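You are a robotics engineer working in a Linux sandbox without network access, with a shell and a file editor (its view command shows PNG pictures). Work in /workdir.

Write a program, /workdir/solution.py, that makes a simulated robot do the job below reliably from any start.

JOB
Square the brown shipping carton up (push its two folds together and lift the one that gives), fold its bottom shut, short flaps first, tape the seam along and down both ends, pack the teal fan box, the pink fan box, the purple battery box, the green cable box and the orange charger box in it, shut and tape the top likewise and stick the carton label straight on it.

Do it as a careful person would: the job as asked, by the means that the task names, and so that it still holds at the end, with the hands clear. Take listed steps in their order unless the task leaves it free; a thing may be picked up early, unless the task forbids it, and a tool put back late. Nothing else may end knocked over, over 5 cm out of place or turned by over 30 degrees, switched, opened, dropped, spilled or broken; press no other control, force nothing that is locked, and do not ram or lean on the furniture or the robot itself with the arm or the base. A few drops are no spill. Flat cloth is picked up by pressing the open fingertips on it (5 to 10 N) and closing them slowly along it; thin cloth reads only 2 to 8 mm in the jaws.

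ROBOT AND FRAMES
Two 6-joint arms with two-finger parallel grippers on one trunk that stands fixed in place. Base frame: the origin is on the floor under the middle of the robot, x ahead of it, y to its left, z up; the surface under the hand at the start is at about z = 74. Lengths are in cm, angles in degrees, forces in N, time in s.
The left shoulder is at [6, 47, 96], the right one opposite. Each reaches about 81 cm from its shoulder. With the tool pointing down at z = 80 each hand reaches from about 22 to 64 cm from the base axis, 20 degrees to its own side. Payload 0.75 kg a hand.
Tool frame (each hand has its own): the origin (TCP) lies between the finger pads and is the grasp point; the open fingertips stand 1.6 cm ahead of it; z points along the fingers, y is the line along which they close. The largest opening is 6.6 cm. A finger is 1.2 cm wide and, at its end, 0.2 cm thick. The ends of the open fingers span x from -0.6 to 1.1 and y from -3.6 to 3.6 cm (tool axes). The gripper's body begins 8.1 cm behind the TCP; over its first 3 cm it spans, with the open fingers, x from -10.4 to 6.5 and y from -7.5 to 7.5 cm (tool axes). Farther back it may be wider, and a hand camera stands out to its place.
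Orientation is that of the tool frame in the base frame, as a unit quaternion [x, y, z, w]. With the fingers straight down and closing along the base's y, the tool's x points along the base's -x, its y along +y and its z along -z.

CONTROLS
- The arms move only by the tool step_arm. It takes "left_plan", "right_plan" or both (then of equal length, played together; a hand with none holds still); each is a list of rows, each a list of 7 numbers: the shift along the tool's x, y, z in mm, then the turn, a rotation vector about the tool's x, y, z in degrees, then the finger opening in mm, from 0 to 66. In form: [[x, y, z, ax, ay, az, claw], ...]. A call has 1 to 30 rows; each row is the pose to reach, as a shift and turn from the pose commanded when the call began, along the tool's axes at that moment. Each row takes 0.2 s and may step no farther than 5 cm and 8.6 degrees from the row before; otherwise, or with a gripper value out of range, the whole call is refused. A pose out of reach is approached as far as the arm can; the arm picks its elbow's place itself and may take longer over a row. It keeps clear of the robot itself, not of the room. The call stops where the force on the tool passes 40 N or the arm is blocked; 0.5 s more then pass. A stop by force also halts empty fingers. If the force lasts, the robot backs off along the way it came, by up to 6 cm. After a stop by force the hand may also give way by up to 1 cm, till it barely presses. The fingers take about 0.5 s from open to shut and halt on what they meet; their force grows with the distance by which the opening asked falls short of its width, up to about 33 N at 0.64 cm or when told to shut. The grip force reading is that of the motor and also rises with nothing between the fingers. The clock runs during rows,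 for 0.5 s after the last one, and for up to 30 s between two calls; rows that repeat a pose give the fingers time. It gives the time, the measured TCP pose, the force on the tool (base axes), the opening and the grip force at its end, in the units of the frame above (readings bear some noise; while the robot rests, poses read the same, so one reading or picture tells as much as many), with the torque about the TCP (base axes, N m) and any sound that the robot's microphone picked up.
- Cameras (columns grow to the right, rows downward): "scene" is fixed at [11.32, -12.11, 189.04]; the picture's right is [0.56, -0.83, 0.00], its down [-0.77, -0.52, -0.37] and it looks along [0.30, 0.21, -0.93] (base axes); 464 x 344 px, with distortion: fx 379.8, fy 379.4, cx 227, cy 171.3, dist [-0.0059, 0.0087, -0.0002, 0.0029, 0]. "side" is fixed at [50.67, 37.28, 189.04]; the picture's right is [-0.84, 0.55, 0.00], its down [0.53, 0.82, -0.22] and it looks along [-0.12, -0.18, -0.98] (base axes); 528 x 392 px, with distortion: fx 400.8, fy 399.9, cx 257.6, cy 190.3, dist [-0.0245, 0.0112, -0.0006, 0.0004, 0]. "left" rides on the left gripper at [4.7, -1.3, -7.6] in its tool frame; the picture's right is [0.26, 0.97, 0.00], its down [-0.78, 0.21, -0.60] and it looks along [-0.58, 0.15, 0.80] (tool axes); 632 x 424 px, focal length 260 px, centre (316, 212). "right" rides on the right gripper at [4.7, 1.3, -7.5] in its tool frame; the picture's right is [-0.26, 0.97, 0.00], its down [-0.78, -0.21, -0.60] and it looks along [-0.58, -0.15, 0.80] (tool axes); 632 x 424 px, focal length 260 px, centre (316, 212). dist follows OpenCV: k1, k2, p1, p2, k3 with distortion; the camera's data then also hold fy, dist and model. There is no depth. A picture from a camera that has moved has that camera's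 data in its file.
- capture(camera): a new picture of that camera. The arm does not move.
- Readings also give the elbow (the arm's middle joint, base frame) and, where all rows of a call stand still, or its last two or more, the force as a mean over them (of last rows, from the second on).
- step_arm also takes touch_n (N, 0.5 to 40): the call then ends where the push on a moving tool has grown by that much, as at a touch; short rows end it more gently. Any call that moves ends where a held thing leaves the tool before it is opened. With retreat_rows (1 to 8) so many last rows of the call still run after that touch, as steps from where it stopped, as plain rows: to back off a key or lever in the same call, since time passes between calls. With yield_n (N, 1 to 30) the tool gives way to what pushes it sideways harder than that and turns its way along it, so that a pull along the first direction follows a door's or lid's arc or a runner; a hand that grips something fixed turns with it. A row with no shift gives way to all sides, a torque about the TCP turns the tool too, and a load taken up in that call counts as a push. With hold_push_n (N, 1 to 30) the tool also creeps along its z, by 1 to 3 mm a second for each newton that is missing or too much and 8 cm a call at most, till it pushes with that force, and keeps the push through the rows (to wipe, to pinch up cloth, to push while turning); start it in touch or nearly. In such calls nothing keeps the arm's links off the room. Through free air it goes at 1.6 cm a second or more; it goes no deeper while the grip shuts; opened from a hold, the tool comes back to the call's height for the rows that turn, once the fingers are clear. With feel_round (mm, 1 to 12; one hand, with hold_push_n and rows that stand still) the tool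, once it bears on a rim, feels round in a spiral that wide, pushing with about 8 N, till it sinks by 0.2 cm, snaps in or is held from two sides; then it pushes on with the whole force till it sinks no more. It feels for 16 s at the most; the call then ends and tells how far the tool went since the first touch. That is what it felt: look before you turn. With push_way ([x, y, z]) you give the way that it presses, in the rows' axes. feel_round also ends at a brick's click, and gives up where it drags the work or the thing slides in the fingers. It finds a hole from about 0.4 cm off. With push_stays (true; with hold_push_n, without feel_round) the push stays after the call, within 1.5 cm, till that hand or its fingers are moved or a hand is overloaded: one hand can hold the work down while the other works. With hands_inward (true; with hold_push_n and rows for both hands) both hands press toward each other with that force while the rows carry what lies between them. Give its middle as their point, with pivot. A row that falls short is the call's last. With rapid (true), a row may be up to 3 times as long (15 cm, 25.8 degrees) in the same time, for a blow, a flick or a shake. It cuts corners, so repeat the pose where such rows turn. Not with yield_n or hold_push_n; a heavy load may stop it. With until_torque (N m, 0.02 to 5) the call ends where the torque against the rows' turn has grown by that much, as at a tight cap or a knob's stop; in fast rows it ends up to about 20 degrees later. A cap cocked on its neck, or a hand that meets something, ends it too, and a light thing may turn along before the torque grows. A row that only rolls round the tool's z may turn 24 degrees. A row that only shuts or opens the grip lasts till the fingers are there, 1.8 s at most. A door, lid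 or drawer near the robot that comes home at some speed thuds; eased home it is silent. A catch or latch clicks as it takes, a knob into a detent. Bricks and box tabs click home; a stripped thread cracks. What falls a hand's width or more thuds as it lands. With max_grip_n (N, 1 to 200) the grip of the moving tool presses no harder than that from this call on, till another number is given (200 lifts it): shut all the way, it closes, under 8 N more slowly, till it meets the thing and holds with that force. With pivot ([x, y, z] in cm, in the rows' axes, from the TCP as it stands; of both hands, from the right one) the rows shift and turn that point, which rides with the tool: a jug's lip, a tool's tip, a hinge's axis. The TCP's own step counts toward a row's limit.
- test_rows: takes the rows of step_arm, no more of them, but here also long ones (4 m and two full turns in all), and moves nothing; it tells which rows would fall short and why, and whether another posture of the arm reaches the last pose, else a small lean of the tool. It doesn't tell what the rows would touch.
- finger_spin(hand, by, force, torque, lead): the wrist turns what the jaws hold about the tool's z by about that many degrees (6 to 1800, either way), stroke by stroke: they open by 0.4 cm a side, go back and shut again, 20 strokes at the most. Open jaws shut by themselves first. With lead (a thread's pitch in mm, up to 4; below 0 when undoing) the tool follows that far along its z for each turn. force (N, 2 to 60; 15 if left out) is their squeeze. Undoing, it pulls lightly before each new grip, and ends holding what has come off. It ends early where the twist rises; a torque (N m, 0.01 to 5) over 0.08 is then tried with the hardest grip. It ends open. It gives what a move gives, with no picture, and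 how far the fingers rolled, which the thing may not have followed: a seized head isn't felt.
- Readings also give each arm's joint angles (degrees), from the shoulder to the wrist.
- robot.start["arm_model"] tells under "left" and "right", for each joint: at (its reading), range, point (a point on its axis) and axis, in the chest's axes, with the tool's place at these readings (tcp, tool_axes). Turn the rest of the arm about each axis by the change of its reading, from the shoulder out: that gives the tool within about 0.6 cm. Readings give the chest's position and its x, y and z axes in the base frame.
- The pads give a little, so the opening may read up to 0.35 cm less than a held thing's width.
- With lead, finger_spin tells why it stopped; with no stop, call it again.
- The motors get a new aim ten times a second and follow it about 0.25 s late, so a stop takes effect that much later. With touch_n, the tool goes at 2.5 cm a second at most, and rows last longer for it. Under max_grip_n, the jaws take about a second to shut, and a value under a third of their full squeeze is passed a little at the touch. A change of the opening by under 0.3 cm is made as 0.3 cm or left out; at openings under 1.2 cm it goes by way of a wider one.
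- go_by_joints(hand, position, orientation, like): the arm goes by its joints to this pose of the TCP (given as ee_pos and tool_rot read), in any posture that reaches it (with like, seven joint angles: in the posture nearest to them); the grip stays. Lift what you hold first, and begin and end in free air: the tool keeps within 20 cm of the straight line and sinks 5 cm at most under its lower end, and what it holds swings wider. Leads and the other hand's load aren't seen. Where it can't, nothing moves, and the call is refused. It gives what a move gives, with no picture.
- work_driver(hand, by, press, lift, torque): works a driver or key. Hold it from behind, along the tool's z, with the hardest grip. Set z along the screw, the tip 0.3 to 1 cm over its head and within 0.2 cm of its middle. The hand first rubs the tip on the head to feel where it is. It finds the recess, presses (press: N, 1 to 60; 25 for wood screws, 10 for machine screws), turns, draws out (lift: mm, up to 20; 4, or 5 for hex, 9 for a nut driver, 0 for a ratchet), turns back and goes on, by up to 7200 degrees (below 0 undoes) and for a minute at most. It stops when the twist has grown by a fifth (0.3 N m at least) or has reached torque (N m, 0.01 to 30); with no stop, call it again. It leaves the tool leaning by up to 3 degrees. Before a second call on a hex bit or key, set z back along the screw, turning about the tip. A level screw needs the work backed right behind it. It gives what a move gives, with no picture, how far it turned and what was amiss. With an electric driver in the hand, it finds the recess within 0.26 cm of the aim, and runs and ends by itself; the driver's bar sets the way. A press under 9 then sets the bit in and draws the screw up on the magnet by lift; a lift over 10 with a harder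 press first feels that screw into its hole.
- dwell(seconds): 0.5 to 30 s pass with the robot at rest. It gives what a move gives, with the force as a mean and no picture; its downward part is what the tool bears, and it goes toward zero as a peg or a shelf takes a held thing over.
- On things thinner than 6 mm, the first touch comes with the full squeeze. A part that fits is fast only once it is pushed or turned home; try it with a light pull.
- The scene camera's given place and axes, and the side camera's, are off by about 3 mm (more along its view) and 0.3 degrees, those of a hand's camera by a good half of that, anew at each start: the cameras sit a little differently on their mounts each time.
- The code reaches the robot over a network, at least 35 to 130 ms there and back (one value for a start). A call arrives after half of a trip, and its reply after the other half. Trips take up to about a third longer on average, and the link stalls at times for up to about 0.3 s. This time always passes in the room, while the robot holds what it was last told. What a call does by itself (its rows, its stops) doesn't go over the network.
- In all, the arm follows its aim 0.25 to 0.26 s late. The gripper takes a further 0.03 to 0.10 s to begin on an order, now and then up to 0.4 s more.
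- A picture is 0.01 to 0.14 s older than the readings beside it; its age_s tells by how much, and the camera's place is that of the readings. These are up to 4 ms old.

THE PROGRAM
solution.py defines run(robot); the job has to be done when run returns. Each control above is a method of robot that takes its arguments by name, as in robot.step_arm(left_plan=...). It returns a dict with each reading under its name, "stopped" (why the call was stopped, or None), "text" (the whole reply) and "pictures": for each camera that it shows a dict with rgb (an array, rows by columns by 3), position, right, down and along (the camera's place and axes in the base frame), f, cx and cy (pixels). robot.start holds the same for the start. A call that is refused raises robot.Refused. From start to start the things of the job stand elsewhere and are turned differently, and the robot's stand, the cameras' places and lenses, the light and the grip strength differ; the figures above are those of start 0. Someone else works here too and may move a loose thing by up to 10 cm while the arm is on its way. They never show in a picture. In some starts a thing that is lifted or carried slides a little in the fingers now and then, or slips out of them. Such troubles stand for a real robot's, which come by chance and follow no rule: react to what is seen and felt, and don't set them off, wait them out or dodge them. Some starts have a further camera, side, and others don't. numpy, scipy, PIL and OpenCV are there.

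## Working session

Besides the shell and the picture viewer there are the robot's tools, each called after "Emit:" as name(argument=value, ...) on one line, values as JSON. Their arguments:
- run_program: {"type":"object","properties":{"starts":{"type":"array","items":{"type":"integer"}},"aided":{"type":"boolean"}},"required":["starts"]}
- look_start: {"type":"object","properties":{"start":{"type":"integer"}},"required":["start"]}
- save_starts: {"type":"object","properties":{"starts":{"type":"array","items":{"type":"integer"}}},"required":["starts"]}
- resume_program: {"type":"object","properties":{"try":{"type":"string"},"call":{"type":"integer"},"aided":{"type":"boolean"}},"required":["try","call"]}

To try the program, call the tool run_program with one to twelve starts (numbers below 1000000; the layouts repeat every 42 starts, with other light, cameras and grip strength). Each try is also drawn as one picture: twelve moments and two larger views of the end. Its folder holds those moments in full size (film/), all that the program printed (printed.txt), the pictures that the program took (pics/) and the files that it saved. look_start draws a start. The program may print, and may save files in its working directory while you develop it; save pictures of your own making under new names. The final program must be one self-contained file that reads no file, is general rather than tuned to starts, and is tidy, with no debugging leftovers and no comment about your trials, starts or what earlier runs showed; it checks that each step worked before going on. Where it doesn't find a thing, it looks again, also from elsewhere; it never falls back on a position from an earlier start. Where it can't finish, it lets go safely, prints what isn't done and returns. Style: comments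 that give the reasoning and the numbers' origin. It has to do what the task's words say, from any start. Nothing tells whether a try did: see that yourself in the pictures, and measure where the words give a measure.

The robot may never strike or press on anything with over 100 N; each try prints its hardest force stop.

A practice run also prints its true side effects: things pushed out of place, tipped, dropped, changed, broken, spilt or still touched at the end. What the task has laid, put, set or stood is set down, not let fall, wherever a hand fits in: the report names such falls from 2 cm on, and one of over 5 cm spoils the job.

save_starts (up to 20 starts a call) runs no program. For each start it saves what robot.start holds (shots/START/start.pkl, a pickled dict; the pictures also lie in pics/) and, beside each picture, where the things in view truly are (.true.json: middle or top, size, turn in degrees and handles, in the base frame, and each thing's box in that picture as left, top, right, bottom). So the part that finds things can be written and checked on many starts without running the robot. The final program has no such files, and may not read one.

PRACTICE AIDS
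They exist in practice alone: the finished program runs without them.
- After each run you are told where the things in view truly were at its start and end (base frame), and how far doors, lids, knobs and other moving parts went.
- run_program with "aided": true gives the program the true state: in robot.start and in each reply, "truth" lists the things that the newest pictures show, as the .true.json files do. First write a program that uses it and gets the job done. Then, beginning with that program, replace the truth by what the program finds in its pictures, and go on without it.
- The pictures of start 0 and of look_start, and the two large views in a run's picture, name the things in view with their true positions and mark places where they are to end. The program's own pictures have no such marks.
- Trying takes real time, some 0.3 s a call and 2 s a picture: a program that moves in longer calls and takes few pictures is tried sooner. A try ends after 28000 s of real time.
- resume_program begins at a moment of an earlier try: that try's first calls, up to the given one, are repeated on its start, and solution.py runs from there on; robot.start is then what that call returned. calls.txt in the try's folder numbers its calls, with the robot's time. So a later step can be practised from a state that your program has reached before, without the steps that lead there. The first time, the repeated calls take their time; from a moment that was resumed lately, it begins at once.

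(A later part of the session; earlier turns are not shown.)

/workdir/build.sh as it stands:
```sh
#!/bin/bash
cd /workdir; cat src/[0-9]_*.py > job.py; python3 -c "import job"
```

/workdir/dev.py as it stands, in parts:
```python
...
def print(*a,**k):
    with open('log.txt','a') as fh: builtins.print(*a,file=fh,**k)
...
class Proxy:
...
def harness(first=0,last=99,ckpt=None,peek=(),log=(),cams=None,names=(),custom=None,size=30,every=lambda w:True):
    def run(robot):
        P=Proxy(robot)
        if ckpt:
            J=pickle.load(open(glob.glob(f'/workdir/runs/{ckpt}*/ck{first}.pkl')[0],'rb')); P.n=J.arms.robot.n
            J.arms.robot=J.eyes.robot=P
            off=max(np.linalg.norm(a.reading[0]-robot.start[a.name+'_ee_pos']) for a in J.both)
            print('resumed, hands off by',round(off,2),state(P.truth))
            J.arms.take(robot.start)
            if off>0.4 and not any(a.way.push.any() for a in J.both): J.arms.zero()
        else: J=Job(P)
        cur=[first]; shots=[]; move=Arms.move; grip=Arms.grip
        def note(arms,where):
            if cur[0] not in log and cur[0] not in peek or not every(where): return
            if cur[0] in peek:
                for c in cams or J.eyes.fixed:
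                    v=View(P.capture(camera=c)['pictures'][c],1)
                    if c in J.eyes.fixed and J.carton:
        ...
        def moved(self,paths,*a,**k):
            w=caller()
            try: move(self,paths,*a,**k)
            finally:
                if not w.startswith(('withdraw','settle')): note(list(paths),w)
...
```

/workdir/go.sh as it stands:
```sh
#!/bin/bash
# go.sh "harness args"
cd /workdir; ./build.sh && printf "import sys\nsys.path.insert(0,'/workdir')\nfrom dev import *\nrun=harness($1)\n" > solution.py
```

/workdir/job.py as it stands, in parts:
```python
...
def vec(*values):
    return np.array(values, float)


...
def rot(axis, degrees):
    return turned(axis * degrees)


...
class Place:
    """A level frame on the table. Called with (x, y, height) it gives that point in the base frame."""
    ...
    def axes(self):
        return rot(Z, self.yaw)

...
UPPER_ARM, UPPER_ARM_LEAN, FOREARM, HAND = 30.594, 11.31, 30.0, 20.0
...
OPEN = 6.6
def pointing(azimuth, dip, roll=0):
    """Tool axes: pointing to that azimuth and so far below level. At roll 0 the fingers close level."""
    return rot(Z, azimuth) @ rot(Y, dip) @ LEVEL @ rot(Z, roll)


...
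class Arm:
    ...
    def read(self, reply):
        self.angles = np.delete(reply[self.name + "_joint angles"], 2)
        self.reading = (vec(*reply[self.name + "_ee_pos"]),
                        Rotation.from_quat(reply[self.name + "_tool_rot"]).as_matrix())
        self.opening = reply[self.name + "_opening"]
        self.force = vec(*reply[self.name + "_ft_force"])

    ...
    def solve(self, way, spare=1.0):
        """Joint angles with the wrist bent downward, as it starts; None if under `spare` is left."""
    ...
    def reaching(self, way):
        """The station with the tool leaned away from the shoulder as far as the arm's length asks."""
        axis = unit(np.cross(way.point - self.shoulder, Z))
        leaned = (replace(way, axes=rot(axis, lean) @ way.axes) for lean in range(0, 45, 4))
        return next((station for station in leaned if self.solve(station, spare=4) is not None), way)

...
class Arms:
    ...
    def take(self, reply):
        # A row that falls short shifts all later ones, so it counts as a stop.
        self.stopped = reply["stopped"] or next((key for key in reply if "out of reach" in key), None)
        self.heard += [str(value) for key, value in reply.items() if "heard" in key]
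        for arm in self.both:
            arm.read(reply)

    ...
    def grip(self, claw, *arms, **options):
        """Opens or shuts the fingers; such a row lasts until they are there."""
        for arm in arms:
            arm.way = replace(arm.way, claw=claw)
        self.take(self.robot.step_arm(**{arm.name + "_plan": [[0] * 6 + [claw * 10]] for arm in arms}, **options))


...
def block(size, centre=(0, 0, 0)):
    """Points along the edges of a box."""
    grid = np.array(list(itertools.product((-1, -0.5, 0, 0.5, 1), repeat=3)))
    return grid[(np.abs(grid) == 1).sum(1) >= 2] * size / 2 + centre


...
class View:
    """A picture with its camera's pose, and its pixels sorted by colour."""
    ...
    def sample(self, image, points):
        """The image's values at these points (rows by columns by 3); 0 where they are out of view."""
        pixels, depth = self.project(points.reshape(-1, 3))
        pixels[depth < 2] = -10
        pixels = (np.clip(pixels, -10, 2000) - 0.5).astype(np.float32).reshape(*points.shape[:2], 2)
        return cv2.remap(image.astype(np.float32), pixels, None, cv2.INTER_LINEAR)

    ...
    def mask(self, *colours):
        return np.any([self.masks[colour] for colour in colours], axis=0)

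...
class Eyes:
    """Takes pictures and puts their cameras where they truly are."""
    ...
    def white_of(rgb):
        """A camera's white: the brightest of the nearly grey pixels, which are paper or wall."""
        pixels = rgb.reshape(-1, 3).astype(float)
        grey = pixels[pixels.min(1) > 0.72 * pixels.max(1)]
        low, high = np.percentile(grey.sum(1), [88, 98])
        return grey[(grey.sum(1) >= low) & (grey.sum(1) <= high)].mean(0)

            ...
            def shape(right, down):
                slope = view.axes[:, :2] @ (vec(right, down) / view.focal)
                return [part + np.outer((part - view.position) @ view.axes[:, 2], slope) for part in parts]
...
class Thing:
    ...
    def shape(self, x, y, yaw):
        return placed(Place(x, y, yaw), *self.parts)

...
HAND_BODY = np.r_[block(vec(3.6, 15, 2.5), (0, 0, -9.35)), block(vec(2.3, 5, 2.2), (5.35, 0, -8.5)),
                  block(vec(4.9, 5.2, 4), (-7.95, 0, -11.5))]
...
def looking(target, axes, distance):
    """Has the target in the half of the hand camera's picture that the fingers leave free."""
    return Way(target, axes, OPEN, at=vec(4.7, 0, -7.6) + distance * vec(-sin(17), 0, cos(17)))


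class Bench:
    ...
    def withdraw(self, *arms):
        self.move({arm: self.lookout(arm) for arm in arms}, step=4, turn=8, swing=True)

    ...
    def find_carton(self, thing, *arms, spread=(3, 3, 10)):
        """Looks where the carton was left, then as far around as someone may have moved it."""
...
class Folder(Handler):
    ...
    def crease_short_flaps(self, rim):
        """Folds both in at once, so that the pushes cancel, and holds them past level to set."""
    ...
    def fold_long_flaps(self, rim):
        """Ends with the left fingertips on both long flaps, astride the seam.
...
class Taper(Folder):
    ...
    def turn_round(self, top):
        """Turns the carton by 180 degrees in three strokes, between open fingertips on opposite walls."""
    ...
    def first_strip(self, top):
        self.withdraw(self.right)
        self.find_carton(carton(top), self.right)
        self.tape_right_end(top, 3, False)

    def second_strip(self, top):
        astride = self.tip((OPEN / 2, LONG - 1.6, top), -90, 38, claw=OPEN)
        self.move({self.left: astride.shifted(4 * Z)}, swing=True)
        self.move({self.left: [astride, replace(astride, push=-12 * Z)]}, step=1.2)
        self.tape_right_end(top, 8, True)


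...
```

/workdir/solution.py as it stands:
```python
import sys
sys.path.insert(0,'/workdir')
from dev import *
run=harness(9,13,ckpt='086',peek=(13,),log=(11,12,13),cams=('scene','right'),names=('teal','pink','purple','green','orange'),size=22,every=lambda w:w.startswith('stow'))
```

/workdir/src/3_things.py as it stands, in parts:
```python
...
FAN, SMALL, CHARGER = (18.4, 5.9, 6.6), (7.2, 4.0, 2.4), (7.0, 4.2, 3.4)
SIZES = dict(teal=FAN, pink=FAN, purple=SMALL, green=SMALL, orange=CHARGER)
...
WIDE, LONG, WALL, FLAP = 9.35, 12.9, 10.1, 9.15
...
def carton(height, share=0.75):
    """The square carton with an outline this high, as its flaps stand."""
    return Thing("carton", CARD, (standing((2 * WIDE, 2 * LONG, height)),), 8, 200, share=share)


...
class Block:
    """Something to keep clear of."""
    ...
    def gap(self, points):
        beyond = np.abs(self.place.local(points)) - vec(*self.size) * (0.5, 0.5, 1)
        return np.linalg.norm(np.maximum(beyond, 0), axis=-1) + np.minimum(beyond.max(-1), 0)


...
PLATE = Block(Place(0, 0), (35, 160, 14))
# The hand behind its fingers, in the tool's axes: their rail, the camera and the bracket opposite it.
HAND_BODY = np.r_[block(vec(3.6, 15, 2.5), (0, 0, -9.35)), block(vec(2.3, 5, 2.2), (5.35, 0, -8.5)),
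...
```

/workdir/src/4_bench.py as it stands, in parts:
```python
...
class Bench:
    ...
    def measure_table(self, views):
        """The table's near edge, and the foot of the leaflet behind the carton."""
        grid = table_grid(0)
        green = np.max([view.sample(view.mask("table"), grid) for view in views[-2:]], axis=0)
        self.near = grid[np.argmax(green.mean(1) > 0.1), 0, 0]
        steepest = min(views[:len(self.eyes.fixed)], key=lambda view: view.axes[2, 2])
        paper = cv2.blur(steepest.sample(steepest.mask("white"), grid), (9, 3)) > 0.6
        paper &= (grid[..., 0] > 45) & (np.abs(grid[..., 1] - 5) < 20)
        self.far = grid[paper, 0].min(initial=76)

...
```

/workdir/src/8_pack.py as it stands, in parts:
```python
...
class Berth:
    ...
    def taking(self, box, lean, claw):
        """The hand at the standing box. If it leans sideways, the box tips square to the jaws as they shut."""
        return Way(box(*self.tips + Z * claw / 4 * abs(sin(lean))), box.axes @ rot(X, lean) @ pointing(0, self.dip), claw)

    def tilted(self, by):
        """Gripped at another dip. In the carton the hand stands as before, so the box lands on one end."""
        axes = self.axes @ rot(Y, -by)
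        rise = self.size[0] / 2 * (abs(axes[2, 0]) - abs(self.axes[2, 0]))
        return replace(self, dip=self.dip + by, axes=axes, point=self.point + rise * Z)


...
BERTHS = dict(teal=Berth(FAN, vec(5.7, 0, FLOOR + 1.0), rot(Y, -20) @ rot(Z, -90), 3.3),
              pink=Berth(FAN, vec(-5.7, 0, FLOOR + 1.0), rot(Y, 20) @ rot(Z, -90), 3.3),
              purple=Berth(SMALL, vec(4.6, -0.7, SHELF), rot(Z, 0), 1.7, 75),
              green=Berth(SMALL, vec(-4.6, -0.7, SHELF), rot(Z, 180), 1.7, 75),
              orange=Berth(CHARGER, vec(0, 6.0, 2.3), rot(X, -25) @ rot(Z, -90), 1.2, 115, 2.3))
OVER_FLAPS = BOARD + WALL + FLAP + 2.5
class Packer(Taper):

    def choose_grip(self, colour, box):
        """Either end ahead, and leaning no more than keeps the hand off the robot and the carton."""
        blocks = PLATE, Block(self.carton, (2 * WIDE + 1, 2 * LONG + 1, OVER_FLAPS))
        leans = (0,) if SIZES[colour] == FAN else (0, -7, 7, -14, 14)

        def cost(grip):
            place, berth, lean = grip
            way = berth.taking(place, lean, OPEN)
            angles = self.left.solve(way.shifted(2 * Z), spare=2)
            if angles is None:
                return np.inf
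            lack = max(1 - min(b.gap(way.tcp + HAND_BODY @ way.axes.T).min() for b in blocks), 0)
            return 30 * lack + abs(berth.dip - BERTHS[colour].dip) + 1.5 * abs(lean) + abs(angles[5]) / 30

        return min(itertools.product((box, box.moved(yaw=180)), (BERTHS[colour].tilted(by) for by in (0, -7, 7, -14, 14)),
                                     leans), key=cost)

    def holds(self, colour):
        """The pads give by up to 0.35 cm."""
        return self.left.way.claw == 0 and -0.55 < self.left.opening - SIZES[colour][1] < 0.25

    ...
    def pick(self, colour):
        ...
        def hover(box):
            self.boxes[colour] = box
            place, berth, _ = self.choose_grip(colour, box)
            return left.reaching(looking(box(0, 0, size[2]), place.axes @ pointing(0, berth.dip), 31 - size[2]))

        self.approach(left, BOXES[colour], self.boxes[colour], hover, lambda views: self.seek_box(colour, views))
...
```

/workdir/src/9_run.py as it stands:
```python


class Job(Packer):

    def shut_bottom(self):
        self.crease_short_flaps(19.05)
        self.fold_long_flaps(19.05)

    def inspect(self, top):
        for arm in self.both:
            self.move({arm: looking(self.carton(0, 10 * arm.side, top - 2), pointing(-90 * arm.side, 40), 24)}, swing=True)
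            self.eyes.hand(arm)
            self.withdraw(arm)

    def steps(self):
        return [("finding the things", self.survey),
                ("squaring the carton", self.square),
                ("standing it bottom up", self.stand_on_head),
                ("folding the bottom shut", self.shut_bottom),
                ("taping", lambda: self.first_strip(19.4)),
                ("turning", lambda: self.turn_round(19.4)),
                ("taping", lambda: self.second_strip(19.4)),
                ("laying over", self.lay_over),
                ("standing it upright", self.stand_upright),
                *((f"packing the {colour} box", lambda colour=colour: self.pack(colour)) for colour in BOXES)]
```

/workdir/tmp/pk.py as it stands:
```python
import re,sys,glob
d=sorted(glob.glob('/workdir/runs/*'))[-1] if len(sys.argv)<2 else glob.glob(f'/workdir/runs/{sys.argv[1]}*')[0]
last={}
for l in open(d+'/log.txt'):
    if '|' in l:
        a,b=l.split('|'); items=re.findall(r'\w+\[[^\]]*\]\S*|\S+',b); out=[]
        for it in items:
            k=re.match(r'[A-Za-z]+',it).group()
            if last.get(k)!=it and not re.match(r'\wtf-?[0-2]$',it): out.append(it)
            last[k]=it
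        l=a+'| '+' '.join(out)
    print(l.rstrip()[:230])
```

View /workdir/runs/100_start13/peek0.png

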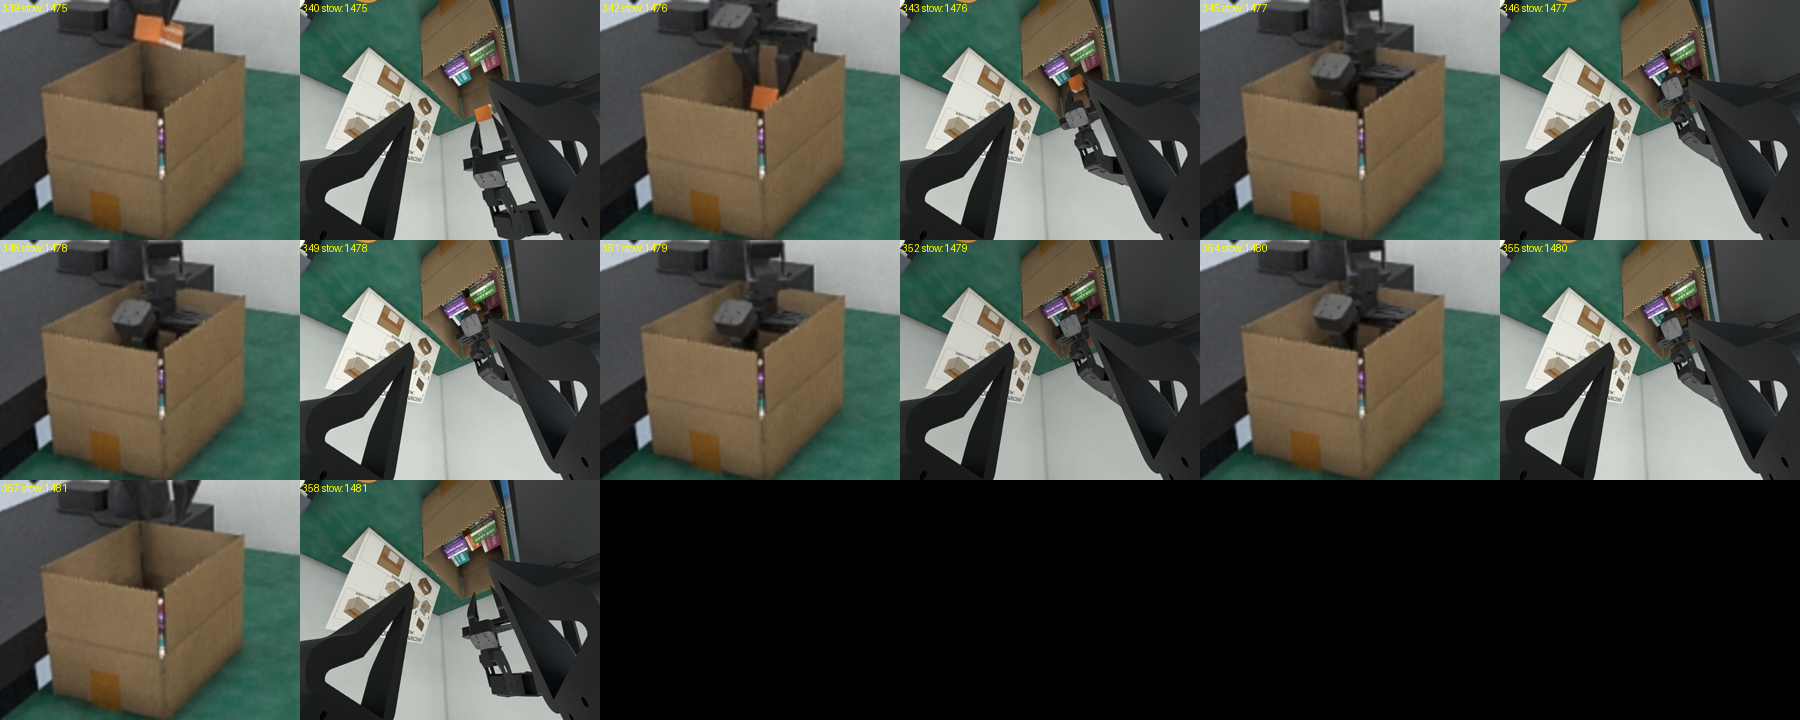

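```bash
cd /workdir; sed -i 's/orange=Berth(CHARGER, vec(0, 6.0, 2.3), rot(X, -25) @ rot(Z, -90), 1.2, 115, 2.3))/orange=Berth(CHARGER, vec(0, 5.8, 2.5), rot(X, -30) @ rot(Z, -90), 1.1, 120, 2.5))/' src/8_pack.py
python3 - <<'E'
s=open('/workdir/src/9_run.py').read()
s=s.replace('''    def shut_bottom(self):
        self.crease_short_flaps(19.05)
        self.fold_long_flaps(19.05)
''','''    def shut(self, top):
        self.crease_short_flaps(top - BOARD)
        self.fold_long_flaps(top - BOARD)
''')
s=s.replace("self.shut_bottom)","lambda: self.shut(19.4))")
s=s.replace(''' for colour in BOXES)]''',''' for colour in BOXES),
                ("folding the top shut", lambda: (self.withdraw(*self.both), self.find_carton(OPEN_CARTON, *self.both), self.shut(10.4))),
                ("taping", lambda: self.first_strip(10.4)),
                ("turning", lambda: self.turn_round(10.4)),
                ("taping", lambda: self.second_strip(10.4))]''')
open('/workdir/src/9_run.py','w').write(s)
E
./go.sh "9,17,ckpt='086',peek=(14,15),log=(13,14,15,16,17),cams=('scene',),names=('gun','orange'),size=24,every=lambda w:w.startswith(('stow','crease','fold','roll','go','lay','aim'))"
```

```text
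(no output)
```

Emit:
resume_program(try="086_start13", call=247, aided=true)

```text
start 13: the program ran to its end; ended at 537 s after 97 calls; force stops 6, the hardest at 40 N; side effects: none; picture: runs/101_start13/film.png
truly, at the start (base frame, cm): brown shipping carton middle [31.7, 21.4, 74.2], turned -85.0 degrees; teal fan box middle [54.3, 35.9, 77.3], turned 176.0 degrees; brown shipping carton inside top [27.3, 21.0, 83.3], turned -85.0 degrees; pink fan box middle [52.5, 50.7, 77.3], turned -108.0 degrees; purple battery box middle [24.6, 47.3, 75.2], turned 79.0 degrees; green cable box middle [35.6, 38.8, 75.2], turned -166.0 degrees; orange charger box middle [32.9, 48.0, 75.7], turned -128.0 degrees; carton label middle [59.6, -34.6, 81.5], turned -96.0 degrees; brown shipping carton back wall middle [33.1, 3.4, 75.2], turned to 178.0 degrees (shut 90.0, open 0.0); brown shipping carton back bottom flap middle [23.5, 2.7, 75.2], turned to 0.0 degrees (shut 90.0, open 0.0); brown shipping carton right wall middle [33.4, -0.1, 74.5], turned to 2.0 degrees (shut 90.0, open 0.0); brown shipping carton right bottom flap middle [24.2, -0.8, 74.5], turned to -0.0 degrees (shut 90.0, open 0.0); brown shipping carton back top flap middle [42.7, 4.2, 75.2], turned to 0.0 degrees (shut 90.0, open 0.0); brown shipping carton right top flap middle [42.6, 0.7, 74.5], turned to -0.0 degrees (shut 90.0, open 0.0); brown shipping carton front bottom flap middle [22.1, 20.6, 74.2], turned to 0.0 degrees (shut 90.0, open 0.0); brown shipping carton left wall middle [31.4, 24.9, 74.9], turned to 2.0 degrees (shut 90.0, open 0.0)
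truly, at the end (base frame, cm): brown shipping carton middle [23.0, 2.2, 79.2], turned 86.0 degrees; teal fan box middle [38.0, 2.5, 78.0], turned 88.0 degrees; brown shipping carton inside top [32.1, 1.6, 74.8], turned 86.0 degrees; pink fan box middle [26.2, 2.6, 78.0], turned 86.0 degrees; purple battery box middle [36.5, 1.4, 82.5], turned 175.0 degrees; green cable box middle [27.4, 1.7, 82.5], turned -3.0 degrees; orange charger box middle [33.0, 48.0, 75.7], turned -128.0 degrees; carton label middle [59.6, -34.6, 81.5], turned -96.0 degrees; brown shipping carton left top flap middle [31.4, -10.7, 88.5], turned to 1.4 degrees (shut 90.0, open 0.0); brown shipping carton front top flap middle [23.1, 2.2, 88.9], turned to 0.7 degrees (shut 90.0, open 0.0); brown shipping carton left wall middle [31.4, -10.8, 79.2], turned to 88.1 degrees (shut 90.0, open 0.0); brown shipping carton back top flap middle [41.5, 1.6, 88.9], turned to -1.3 degrees (shut 90.0, open 0.0); red tape gun middle [39.4, -28.6, 76.9], turned 10.0 degrees; brown shipping carton right top flap middle [33.0, 14.4, 88.5], turned to 1.4 degrees (shut 90.0, open 0.0); brown shipping carton back wall middle [41.4, 1.6, 79.2], turned to 91.9 degrees (shut 90.0, open 0.0); brown shipping carton front bottom flap middle [27.6, 1.9, 74.2], turned to 90.1 degrees (shut 90.0, open 0.0)
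truly, parts that move: brown shipping carton back wall turns from 90 (shut) to 0 (open) degrees: 178 at the start, 91.9 to 178 on the way, 91.9 at the end; brown shipping carton back bottom flap turns from 90 (shut) to 0 (open) degrees: 0 at the start, 0 to 90.1 on the way, 90.1 at the end; brown shipping carton right wall turns from 90 (shut) to 0 (open) degrees: 2 at the start, 2 to 88.1 on the way, 88.1 at the end; brown shipping carton right bottom flap turns from 90 (shut) to 0 (open) degrees: -0 at the start, -0 to 89.9 on the way, 89.8 at the end; brown shipping carton back top flap turns from 90 (shut) to 0 (open) degrees: 0 at the start, -1.3 to 0 on the way, -1.3 at the end; brown shipping carton right top flap turns from 90 (shut) to 0 (open) degrees: -0 at the start, -0 to 1.4 on the way, 1.4 at the end; brown shipping carton front bottom flap turns from 90 (shut) to 0 (open) degrees: 0 at the start, 0 to 90.1 on the way, 90.1 at the end; brown shipping carton left wall turns from 90 (shut) to 0 (open) degrees: 2 at the start, 2 to 88.1 on the way, 88.1 at the end
```

```bash
cd /workdir; python3 tmp/pk.py | sed -n '/== 12/,$p' | grep -v "'heard': 'rip" | cut -c1-200
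```

```text
== 12 packing the green box: call 328 t=511 cpu=0 carton 32.3 1.9 -4 |
approach orange box [33.5 47.6 51.7] [33.5 47.6 51.7]
grip orange Place(x=np.float64(33.53630150189863), y=np.float64(47.57641876436291), yaw=np.float64(51.66631530622672)) 120 0
   ! 335 {'stopped in row 3 (left hand)': 'the force on the tool passed its limit at 40 N (the readings are from '}
retry the arm was stopped: stopped in row 3 (left hand): the force on the tool passed its limit at 40 N (the readings are from after the stop); the commanded pose is now the measured one
   ! 337 {'stopped in row 2 (left hand)': 'the force on the tool passed its limit at 40 N (the readings are from '}
retry the arm was stopped: stopped in row 2 (left hand): the force on the tool passed its limit at 40 N (the readings are from after the stop); the commanded pose is now the measured one
   ! 339 {'stopped in row 2 (left hand)': 'the force on the tool passed its limit at 40 N (the readings are from '}
retry the arm was stopped: stopped in row 2 (left hand): the force on the tool passed its limit at 40 N (the readings are from after the stop); the commanded pose is now the measured one
   ! 341 {'stopped in row 2 (left hand)': 'the force on the tool passed its limit at 40 N (the readings are from '}
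retry the arm was stopped: stopped in row 2 (left hand): the force on the tool passed its limit at 40 N (the readings are from after the stop); the commanded pose is now the measured one
   ! 343 {'stopped in row 2 (left hand)': 'the force on the tool passed its limit at 40 N (the readings are from '}
retry the arm was stopped: stopped in row 2 (left hand): the force on the tool passed its limit at 40 N (the readings are from after the stop); the commanded pose is now the measured one
   ! 345 {'stopped in row 2 (left hand)': 'the force on the tool passed its limit at 40 N (the readings are from '}
retry the arm was stopped: stopped in row 2 (left hand): the force on the tool passed its limit at 40 N (the readings are from after the stop); the commanded pose is now the measured one
FAILED in 13 call 345 Trouble('the arm was stopped: stopped in row 2 (left hand): the force on the tool passed its limit at 40 N (the readings are from after the stop); the commanded pose is now the m
```

```bash
cd /workdir; ls runs/101*; cat tmp/mv.py; sed -n '325,340p' runs/101*/calls.txt | cut -c1-250
```

```text
calls.txt
ck10.pkl
ck11.pkl
ck12.pkl
ck13.pkl
film
film.png
log.txt
pics
printed.txt
solution.py
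views.pkl
import sys; sys.path.insert(0,'/workdir')
from dev import *
run=sys.argv[1]; V=load_views(run); sel=[int(a) for a in sys.argv[2:]]
import builtins
if not sel: builtins.print([(v.step,v.n) for v in V])
else:
    S=[Image.fromarray(v.rgb) for v in V if v.n in sel]; k=min(3,len(S))
    W=Image.new('RGB',(632*k,424*-(-len(S)//k)))
    for j,im in enumerate(S): W.paste(im,(j%k*632,j//k*424))
    W.save('/workdir/tmp/m1.png')
325 508.1 s step_arm
326 509.3 s step_arm
327 510.9 s step_arm
328 517.7 s step_arm
329 520.0 s step_arm
330 520.8 s step_arm
331 521.5 s step_arm
332 522.3 s step_arm
333 522.3 s capture
334 523.5 s step_arm
335 525.0 s step_arm
336 526.2 s step_arm
337 527.7 s step_arm
338 528.8 s step_arm
339 530.4 s step_arm
340 531.5 s step_arm
```

View /workdir/runs/101_start13/film.png

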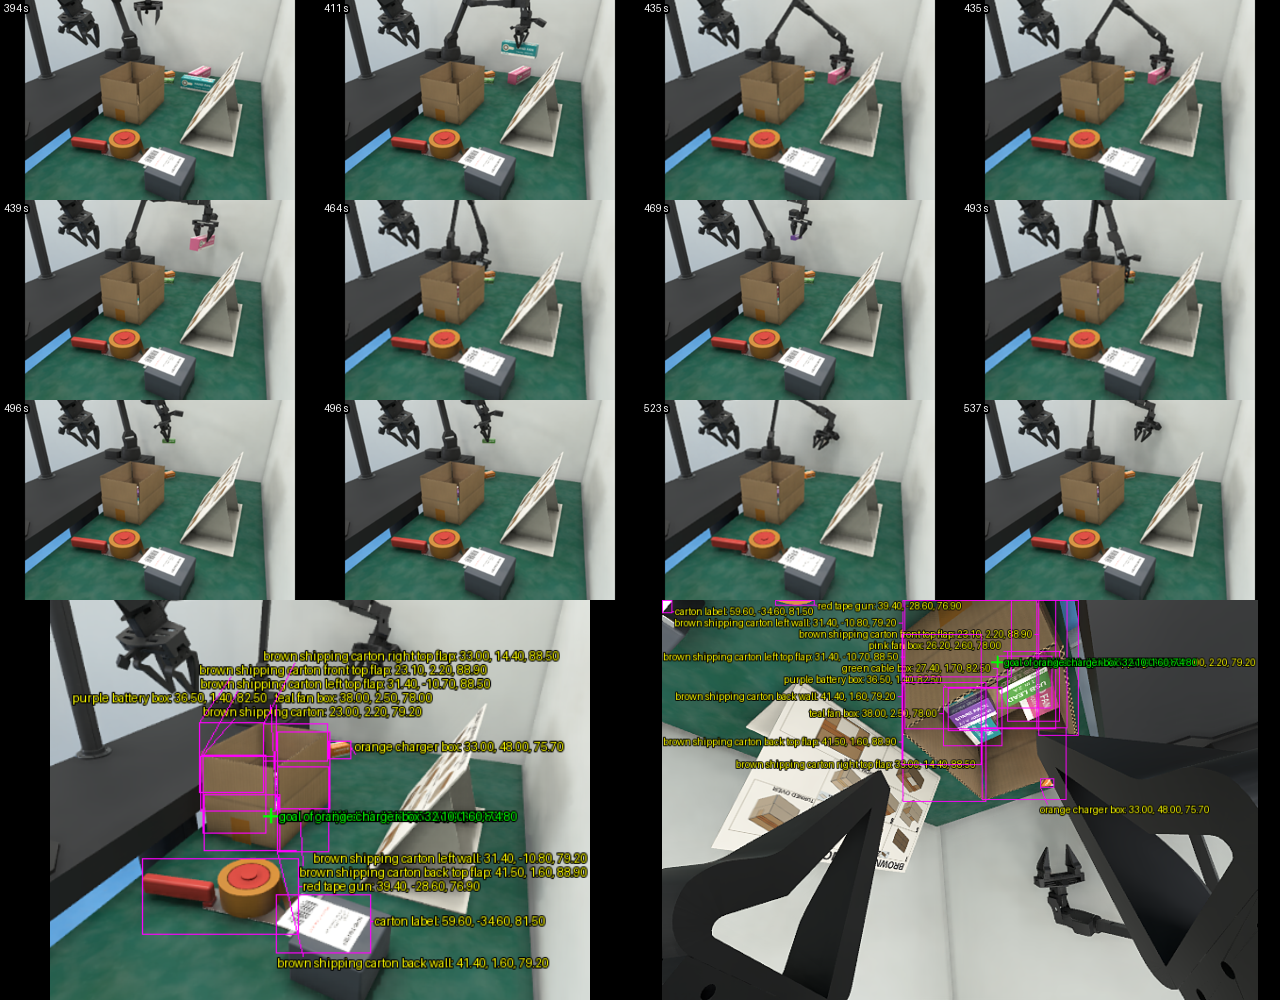

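```bash
cd /workdir; cat > tmp/walls.py <<'E'
import sys,pickle; sys.path.insert(0,'/workdir')
from job import *
from PIL import Image
out=[]
for s in range(42):
    st=pickle.load(open(f'shots/{s}/start.pkl','rb'))
    x,y=np.meshgrid(np.arange(0,130,.5),np.arange(-100,120,.5),indexing='ij'); g=np.dstack([x,y,np.full_like(x,74)])
    r=[]
    for c in ('scene','side'):
        if c not in st['pictures']: continue
        p=st['pictures'][c]; v=View(p,Eyes.white_of(p['rgb']))
        m=cv2.erode(v.sample(v.mask('table'),g),np.ones((3,3)))>0.9
        seen=v.sample(np.ones(v.rgb.shape[:2]),g)>0.9
        ys=y[0][m.sum(0)>10]; xs=x[:,0][m.sum(1)>10]
        j=int((ys.max()+100)*2); k=int((ys.min()+100)*2)
        r.append(f"{c}: x {xs.min():.0f}..{xs.max():.0f} y {ys.min():.0f}{'' if seen[m[:,k],max(k-6,0)].mean()>.7 else '?'}..{ys.max():.0f}{'' if seen[m[:,j],min(j+6,439)].mean()>.7 else '?'}")
    print(s,*r)
E
python3 tmp/walls.py
```

```text
0 scene: x 19..83 y -66?..65 side: x 17..82 y -82?..65
1 scene: x 30..98 y -68?..59 side: x 30..98 y -76?..60
2 scene: x 26..86 y -66?..58 side: x 20..88 y -66?..60
3 scene: x 19..88 y -44?..58 side: x 20..88 y -91?..60
4 scene: x 26..82 y -52?..52 side: x 20..83 y -68?..60
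5 scene: x 20..88 y -53?..57 side: x 20..89 y -66?..60
6 scene: x 16..83 y -54?..62 side: x 20..83 y -70?..66
7 scene: x 20..88 y -45?..57 side: x 20..88 y -68?..60
8 scene: x 20..88 y -45?..57 side: x 20..88 y -70?..60
9 scene: x 20..88 y -46?..57 side: x 20..88 y -77?..60
10 scene: x 20..88 y -58?..56 side: x 22..88 y -50?..60
11 scene: x 20..88 y -58?..56 side: x 20..88 y -80?..60
12 scene: x 25..88 y -54?..58 side: x 20..88 y -68?..60
13 scene: x 20..88 y -53?..60 side: x 20..88 y -56?..60
14 scene: x 20..77 y -38?..62 side: x 20..88 y -64?..65
15 scene: x 27..86 y -58?..56 side: x 20..88 y -100..60
16 scene: x 20..88 y -44?..60 side: x 20..88 y -58?..60
17 scene: x 20..88 y -72?..60 side: x 20..88 y -67?..60
18 scene: x 20..88 y -58?..56 side: x 20..88 y -100..60
19 scene: x 20..88 y -64?..57 side: x 20..88 y -77?..60
20 scene: x 20..88 y -48?..58 side: x 20..88 y -70?..60
21 scene: x 20..88 y -45?..65 side: x 20..88 y -64?..65
22 scene: x 20..88 y -48?..60 side: x 20..88 y -74?..60
23 scene: x 20..88 y -38?..60 side: x 20..88 y -51?..60
24 scene: x 20..88 y -68?..61 side: x 20..88 y -58?..60
25 scene: x 25..92 y -73?..60 side: x 25..93 y -100..60
26 scene: x 19..86 y -100..58 side: x 20..88 y -74?..60
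27 scene: x 20..88 y -48?..64 side: x 20..88 y -74?..64
28 scene: x 20..87 y -49?..62 side: x 20..88 y -74?..65
29 scene: x 26..94 y -38?..68 side: x 26..94 y -70?..70
30 scene: x 30..97 y -48?..68 side: x 30..98 y -63?..70
31 scene: x 24..92 y -84?..60 side: x 25..92 y -95?..59
32 scene: x 26..94 y -72?..56 side: x 26..94 y -99..60
33 scene: x 20..87 y -50?..58 side: x 20..88 y -86?..60
34 scene: x 22..88 y -58?..58 side: x 20..88 y -68?..60
35 scene: x 19..83 y -58..60 side: x 18..83 y -64?..60
36 scene: x 27..84 y -58?..58 side: x 20..83 y -64..60
37 scene: x 30..96 y -50?..54 side: x 30..98 y -90?..60
38 scene: x 26..94 y -47?..60 side: x 25..93 y -73?..60
39 scene: x 20..88 y -64?..60 side: x 20..88 y -83?..60
40 scene: x 20..86 y -43?..60 side: x 20..88 y -75?..60
41 scene: x 30..98 y -44?..59 side: x 30..98 y -68?..60
```

```bash
cd /workdir; python3 - <<'E'
import sys,pickle; sys.path.insert(0,'/workdir')
from job import *
from PIL import Image
W=Image.new('RGB',(1600,1200),'white')
for k,s in enumerate((13,2)):
    st=pickle.load(open(f'shots/{s}/start.pkl','rb'))
    for j,c in enumerate(('scene','side')):
        if c in st['pictures']:
            im=Image.fromarray(st['pictures'][c]['rgb']).resize((800,600),Image.BICUBIC); W.paste(im,(j*800,k*600))
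W.save('tmp/a.png')
E
```

```text
(no output)
```

View /workdir/tmp/a.png

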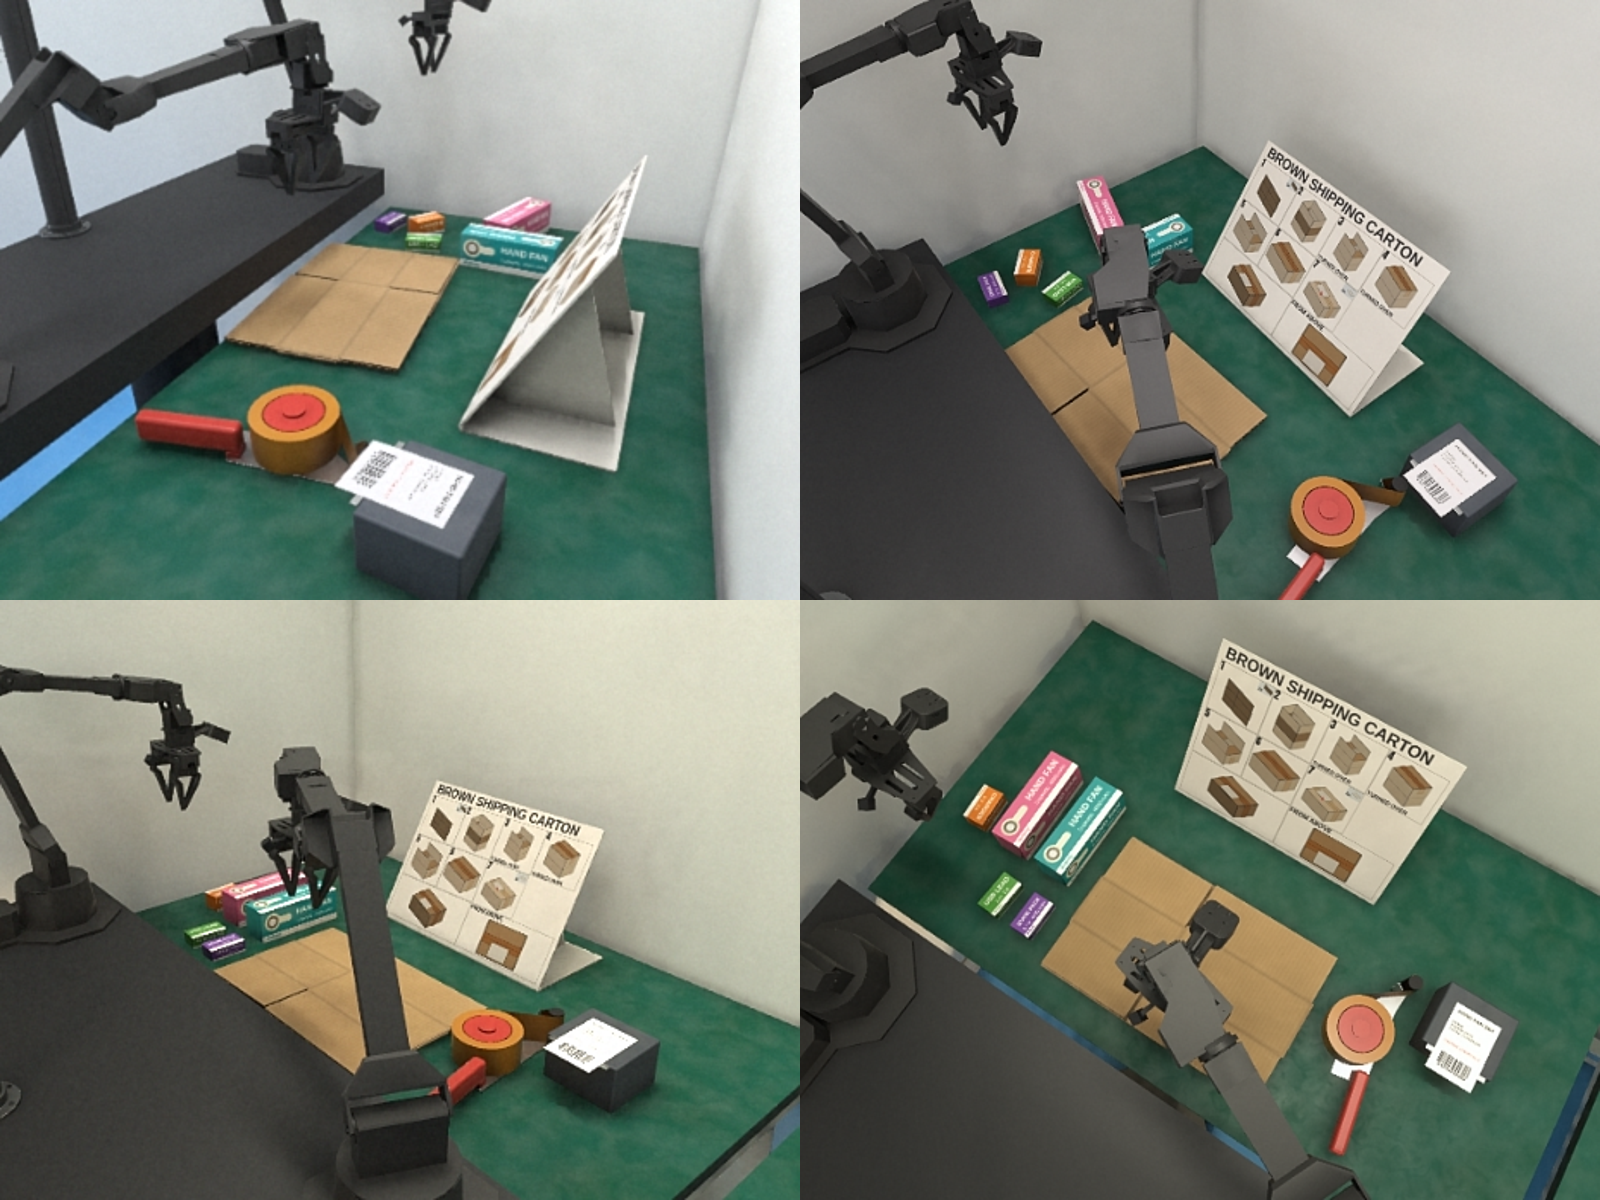

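```bash
cd /workdir; python3 - <<'E'
import sys,pickle; sys.path.insert(0,'/workdir')
from job import *
def ray(p,u,v):
    h,w=p['rgb'].shape[:2]; V=View(p,1); d=V.axes@vec((u*w/800-V.centre[0])/V.focal[0],(v*h/600-V.centre[1])/V.focal[1],1); return V.position,d
for s,a,b in((2,(352,50),(273,8)),(13,(738,90),(397,100))):
    P=pickle.load(open(f'shots/{s}/start.pkl','rb'))['pictures']
    (o1,d1),(o2,d2)=ray(P['scene'],*a),ray(P['side'],*b)
    t=np.linalg.solve(np.c_[d1[:2],-d2[:2]],(o2-o1)[:2]); print(s,o1+t[0]*d1,o2+t[1]*d2)
for dip in (115,120):
    w=looking(Place(33.5,47.6,51.7)(0,0,3.4),rot(Z,51.7)@pointing(0,dip),27.6)
    print((w.tcp+HAND_BODY@w.axes.T)[:,1].max(), w.tcp-20*w.axes[:,2])
E
cat hand.py | head -40
```

```text
2 [ 92.43726117  69.29381105 120.74251098] [92.43726117 69.29381105 69.04020265]
13 [ 89.87584566  64.97767382 105.4059199 ] [89.87584566 64.97767382 84.87779409]
64.92254868745138 [ 41.76865219  58.06992964 113.98330943]
66.66142460715378 [ 43.71331914  60.53230509 112.68132879]
from lib import *
def box(x,y,z,n=4): return np.array([[a,b,c] for a in np.linspace(*x,n) for b in np.linspace(*y,n) for c in np.linspace(*z,n)])
def parts(h,op=0):
    f=[]
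    for s in (1,-1):
        for z,x0,x1,t in ((1.8,-0.5,0.9,0.2),(0,-0.9,1.3,0.8),(-2,-1.5,1.8,1.6),(-4,-2.1,2.3,2.4),(-6,-2.5,2.9,2.5),(-8,-1.8,1.8,2.5)):
            f+=[[x,s*(op/2+y),z] for x in (x0,x1) for y in (0,t)]
    cy=1.3*SIDE[h]
    return {'finger':np.array(f),'rail':box((-1.8,1.8),(-7.5,7.5),(-10.6,-8.1),6),'cam':box((4.2,6.5),(cy-1,cy+1),(-9.6,-7.4)),
      'big':box((-10.4,-5.5),(-2.6,2.6),(-13.5,-9.5)),'motor':box((-2.3,2.3),(-2.5,2.5),(-20,-10.6))}
```

```bash
cd /workdir; python3 - <<'E'
s=open('src/3_things.py').read()
s=s[:s.index("# The hand behind its fingers")]+'''# The hand behind its fingers, in the tool's axes: their rail, the camera, the bracket opposite it, the wrist.
HAND_BODY = np.r_[block(vec(3.6, 15, 2.5), (0, 0, -9.35)), block(vec(2.3, 5, 2.2), (5.35, 0, -8.5)),
                  block(vec(4.9, 5.2, 4), (-7.95, 0, -11.5)), block(vec(6, 7, 6), (0, 0, -HAND))]
'''
open('src/3_things.py','w').write(s)
s=open('src/4_bench.py').read()
s=s.replace('''        """The table's near edge, and the foot of the leaflet behind the carton."""
''','''        """The table's near edge, the wall 5 cm beyond its left end, and the leaflet's foot behind the carton."""
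''')
s=s.replace('''        steepest = min(''','''        self.wall = grid[0, green.mean(0) > 0.1, 1].max(initial=55) + 5
        steepest = min(''')
open('src/4_bench.py','w').write(s)
s=open('src/8_pack.py').read()
a=s.index("    def choose_grip"); b=s.index("    def holds")
s=s[:a]+'''    def choose_grip(self, colour, box):
        """Either end ahead, and leaning no more than keeps the hand off the robot, the carton and the wall."""
        blocks = PLATE, Block(self.carton, (2 * WIDE + 1, 2 * LONG + 1, OVER_FLAPS))
        leans = (0,) if SIZES[colour] == FAN else (0, -7, 7, -14, 14)

        def cost(grip):
            place, berth, lean = grip
            ways = berth.taking(place, lean, OPEN), self.left.reaching(berth.eyeing(place))
            angles = [self.left.solve(way, spare=2) for way in ways]
            if any(q is None for q in angles):
                return np.inf
            body = np.vstack([way.tcp + HAND_BODY @ way.axes.T for way in ways])
            lack = max(1 - min(self.wall - 1 - body[:, 1].max(), *(b.gap(body).min() for b in blocks)), 0)
            return 30 * lack + abs(berth.dip - BERTHS[colour].dip) + 1.5 * abs(lean) + abs(angles[0][5]) / 30

        return min(itertools.product((box, box.moved(yaw=180)), (BERTHS[colour].tilted(by) for by in (0, -7, 7, -14, 14)),
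                                     leans), key=cost)

'''+s[b:]
s=s.replace('''            return left.reaching(looking(box(0, 0, size[2]), place.axes @ pointing(0, berth.dip), 31 - size[2]))
''','''            return left.reaching(berth.eyeing(place))
''')
s=s.replace('''    def tilted(self, by):''','''    def eyeing(self, box):
        """Turned as for the grip, so that the arm's errors are the same in the look and in the grip."""
        return looking(box(0, 0, self.size[2]), box.axes @ pointing(0, self.dip), 31 - self.size[2])

    def tilted(self, by):''')
open('src/8_pack.py','w').write(s)
s=open('dev.py').read()
s=s.replace("            J.arms.take(robot.start)\n","            J.arms.take(robot.start); J.wall=getattr(J,'wall',65)\n")
open('dev.py','w').write(s)
E
./go.sh "9,17,ckpt='086',peek=(14,15),log=(13,14,15,16,17),cams=('scene',),names=('gun','orange'),size=24,every=lambda w:w.startswith(('stow','crease','fold','roll','go','lay','aim'))"
```

```text
(no output)
```

Emit:
resume_program(try="086_start13", call=247, aided=true)

```text
start 13: the program ran to its end; ended at 740 s after 299 calls; force stops 0; side effects: none; picture: runs/102_start13/film.png
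truly, at the start (base frame, cm): brown shipping carton middle [31.7, 21.4, 74.2], turned -85.0 degrees; teal fan box middle [54.3, 35.9, 77.3], turned 176.0 degrees; brown shipping carton inside top [27.3, 21.0, 83.3], turned -85.0 degrees; pink fan box middle [52.5, 50.7, 77.3], turned -108.0 degrees; purple battery box middle [24.6, 47.3, 75.2], turned 79.0 degrees; green cable box middle [35.6, 38.8, 75.2], turned -166.0 degrees; orange charger box middle [32.9, 48.0, 75.7], turned -128.0 degrees; carton label middle [59.6, -34.6, 81.5], turned -96.0 degrees; brown shipping carton back wall middle [33.1, 3.4, 75.2], turned to 178.0 degrees (shut 90.0, open 0.0); brown shipping carton back bottom flap middle [23.5, 2.7, 75.2], turned to 0.0 degrees (shut 90.0, open 0.0); brown shipping carton right wall middle [33.4, -0.1, 74.5], turned to 2.0 degrees (shut 90.0, open 0.0); brown shipping carton right bottom flap middle [24.2, -0.8, 74.5], turned to -0.0 degrees (shut 90.0, open 0.0); brown shipping carton back top flap middle [42.7, 4.2, 75.2], turned to 0.0 degrees (shut 90.0, open 0.0); brown shipping carton right top flap middle [42.6, 0.7, 74.5], turned to -0.0 degrees (shut 90.0, open 0.0); brown shipping carton front bottom flap middle [22.1, 20.6, 74.2], turned to 0.0 degrees (shut 90.0, open 0.0); brown shipping carton left wall middle [31.4, 24.9, 74.9], turned to 2.0 degrees (shut 90.0, open 0.0)
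truly, at the end (base frame, cm): brown shipping carton middle [22.9, 2.2, 79.2], turned 86.0 degrees; teal fan box middle [37.8, 2.2, 78.0], turned 88.0 degrees; brown shipping carton inside top [32.1, 1.6, 74.8], turned 86.0 degrees; pink fan box middle [26.2, 2.5, 78.0], turned 86.0 degrees; purple battery box middle [36.3, 1.4, 82.5], turned 177.0 degrees; green cable box middle [27.2, 1.8, 82.5], turned -3.0 degrees; orange charger box middle [32.9, 48.0, 75.7], turned -128.0 degrees; carton label middle [59.6, -34.6, 81.5], turned -96.0 degrees; brown shipping carton left top flap middle [31.3, -10.7, 88.5], turned to 1.4 degrees (shut 90.0, open 0.0); brown shipping carton right top flap middle [32.9, 14.4, 88.5], turned to 1.4 degrees (shut 90.0, open 0.0); brown shipping carton front top flap middle [23.0, 2.2, 88.9], turned to 0.5 degrees (shut 90.0, open 0.0); brown shipping carton left wall middle [31.3, -10.8, 79.2], turned to 88.1 degrees (shut 90.0, open 0.0); brown shipping carton right wall middle [33.0, 14.6, 79.2], turned to 88.1 degrees (shut 90.0, open 0.0); brown shipping carton back top flap middle [41.4, 1.6, 88.9], turned to -1.3 degrees (shut 90.0, open 0.0); red tape gun middle [39.4, -28.6, 76.9], turned 10.0 degrees; brown shipping carton left bottom flap middle [31.5, -6.2, 74.5], turned to 89.8 degrees (shut 90.0, open 0.0)
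truly, parts that move: brown shipping carton back wall turns from 90 (shut) to 0 (open) degrees: 178 at the start, 91.9 to 178 on the way, 91.9 at the end; brown shipping carton back bottom flap turns from 90 (shut) to 0 (open) degrees: 0 at the start, 0 to 90.1 on the way, 90.1 at the end; brown shipping carton right wall turns from 90 (shut) to 0 (open) degrees: 2 at the start, 2 to 88.1 on the way, 88.1 at the end; brown shipping carton right bottom flap turns from 90 (shut) to 0 (open) degrees: -0 at the start, -0 to 89.9 on the way, 89.8 at the end; brown shipping carton back top flap turns from 90 (shut) to 0 (open) degrees: 0 at the start, -1.3 to 0 on the way, -1.3 at the end; brown shipping carton right top flap turns from 90 (shut) to 0 (open) degrees: -0 at the start, -0 to 1.4 on the way, 1.4 at the end; brown shipping carton front bottom flap turns from 90 (shut) to 0 (open) degrees: 0 at the start, 0 to 90.1 on the way, 90.1 at the end; brown shipping carton left wall turns from 90 (shut) to 0 (open) degrees: 2 at the start, 2 to 88.1 on the way, 88.1 at the end
```

```bash
cd /workdir; python3 tmp/pk.py | sed -n '/== 12/,$p' | grep -v "'heard': 'rip" | cut -c1-200
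```

```text
== 12 packing the green box: call 326 t=509 cpu=0 carton 32.2 1.9 -4 |
approach orange box [33.5 47.6 51.7]
approach orange box [33.  47.5 53.9]
approach orange box [33.  47.5 53.9]
approach orange box [33.  47.5 53.9]
approach orange box [33.  47.5 53.9]
retry the orange box is not found from near by
approach orange box [33.  47.5 53.9]
approach orange box [33.  47.5 53.9]
approach orange box [33.  47.5 53.9]
approach orange box [33.  47.5 53.9]
approach orange box [33.  47.5 53.9]
retry the orange box is not found from near by
approach orange box [33.  47.5 53.9]
approach orange box [33.  47.5 53.9]
approach orange box [33.  47.5 53.9]
approach orange box [33.  47.5 53.9]
approach orange box [33.  47.5 53.9]
retry the orange box is not found from near by
approach orange box [33.  47.5 53.9]
approach orange box [33.  47.5 53.9]
approach orange box [33.  47.5 53.9]
approach orange box [33.  47.5 53.9]
approach orange box [33.  47.5 54.1]
retry the orange box is not found from near by
approach orange box [33.  47.5 54.1]
approach orange box [33.  47.3 52.1]
approach orange box [33.  47.5 53.9]
approach orange box [33.  47.5 53.9]
approach orange box [33.  47.3 52.2]
retry the orange box is not found from near by
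approach orange box [33.  47.3 52.2]
approach orange box [33.  47.5 54.1]
approach orange box [33.  47.5 53.9]
approach orange box [33.  47.5 53.9]
approach orange box [33.  47.5 53.9]
retry the orange box is not found from near by
FAILED in 13 call 547 Trouble('the orange box is not found from near by') ['<lambda>:1525', 'pack:1493', 'pick:1457', 'approach:890']
```

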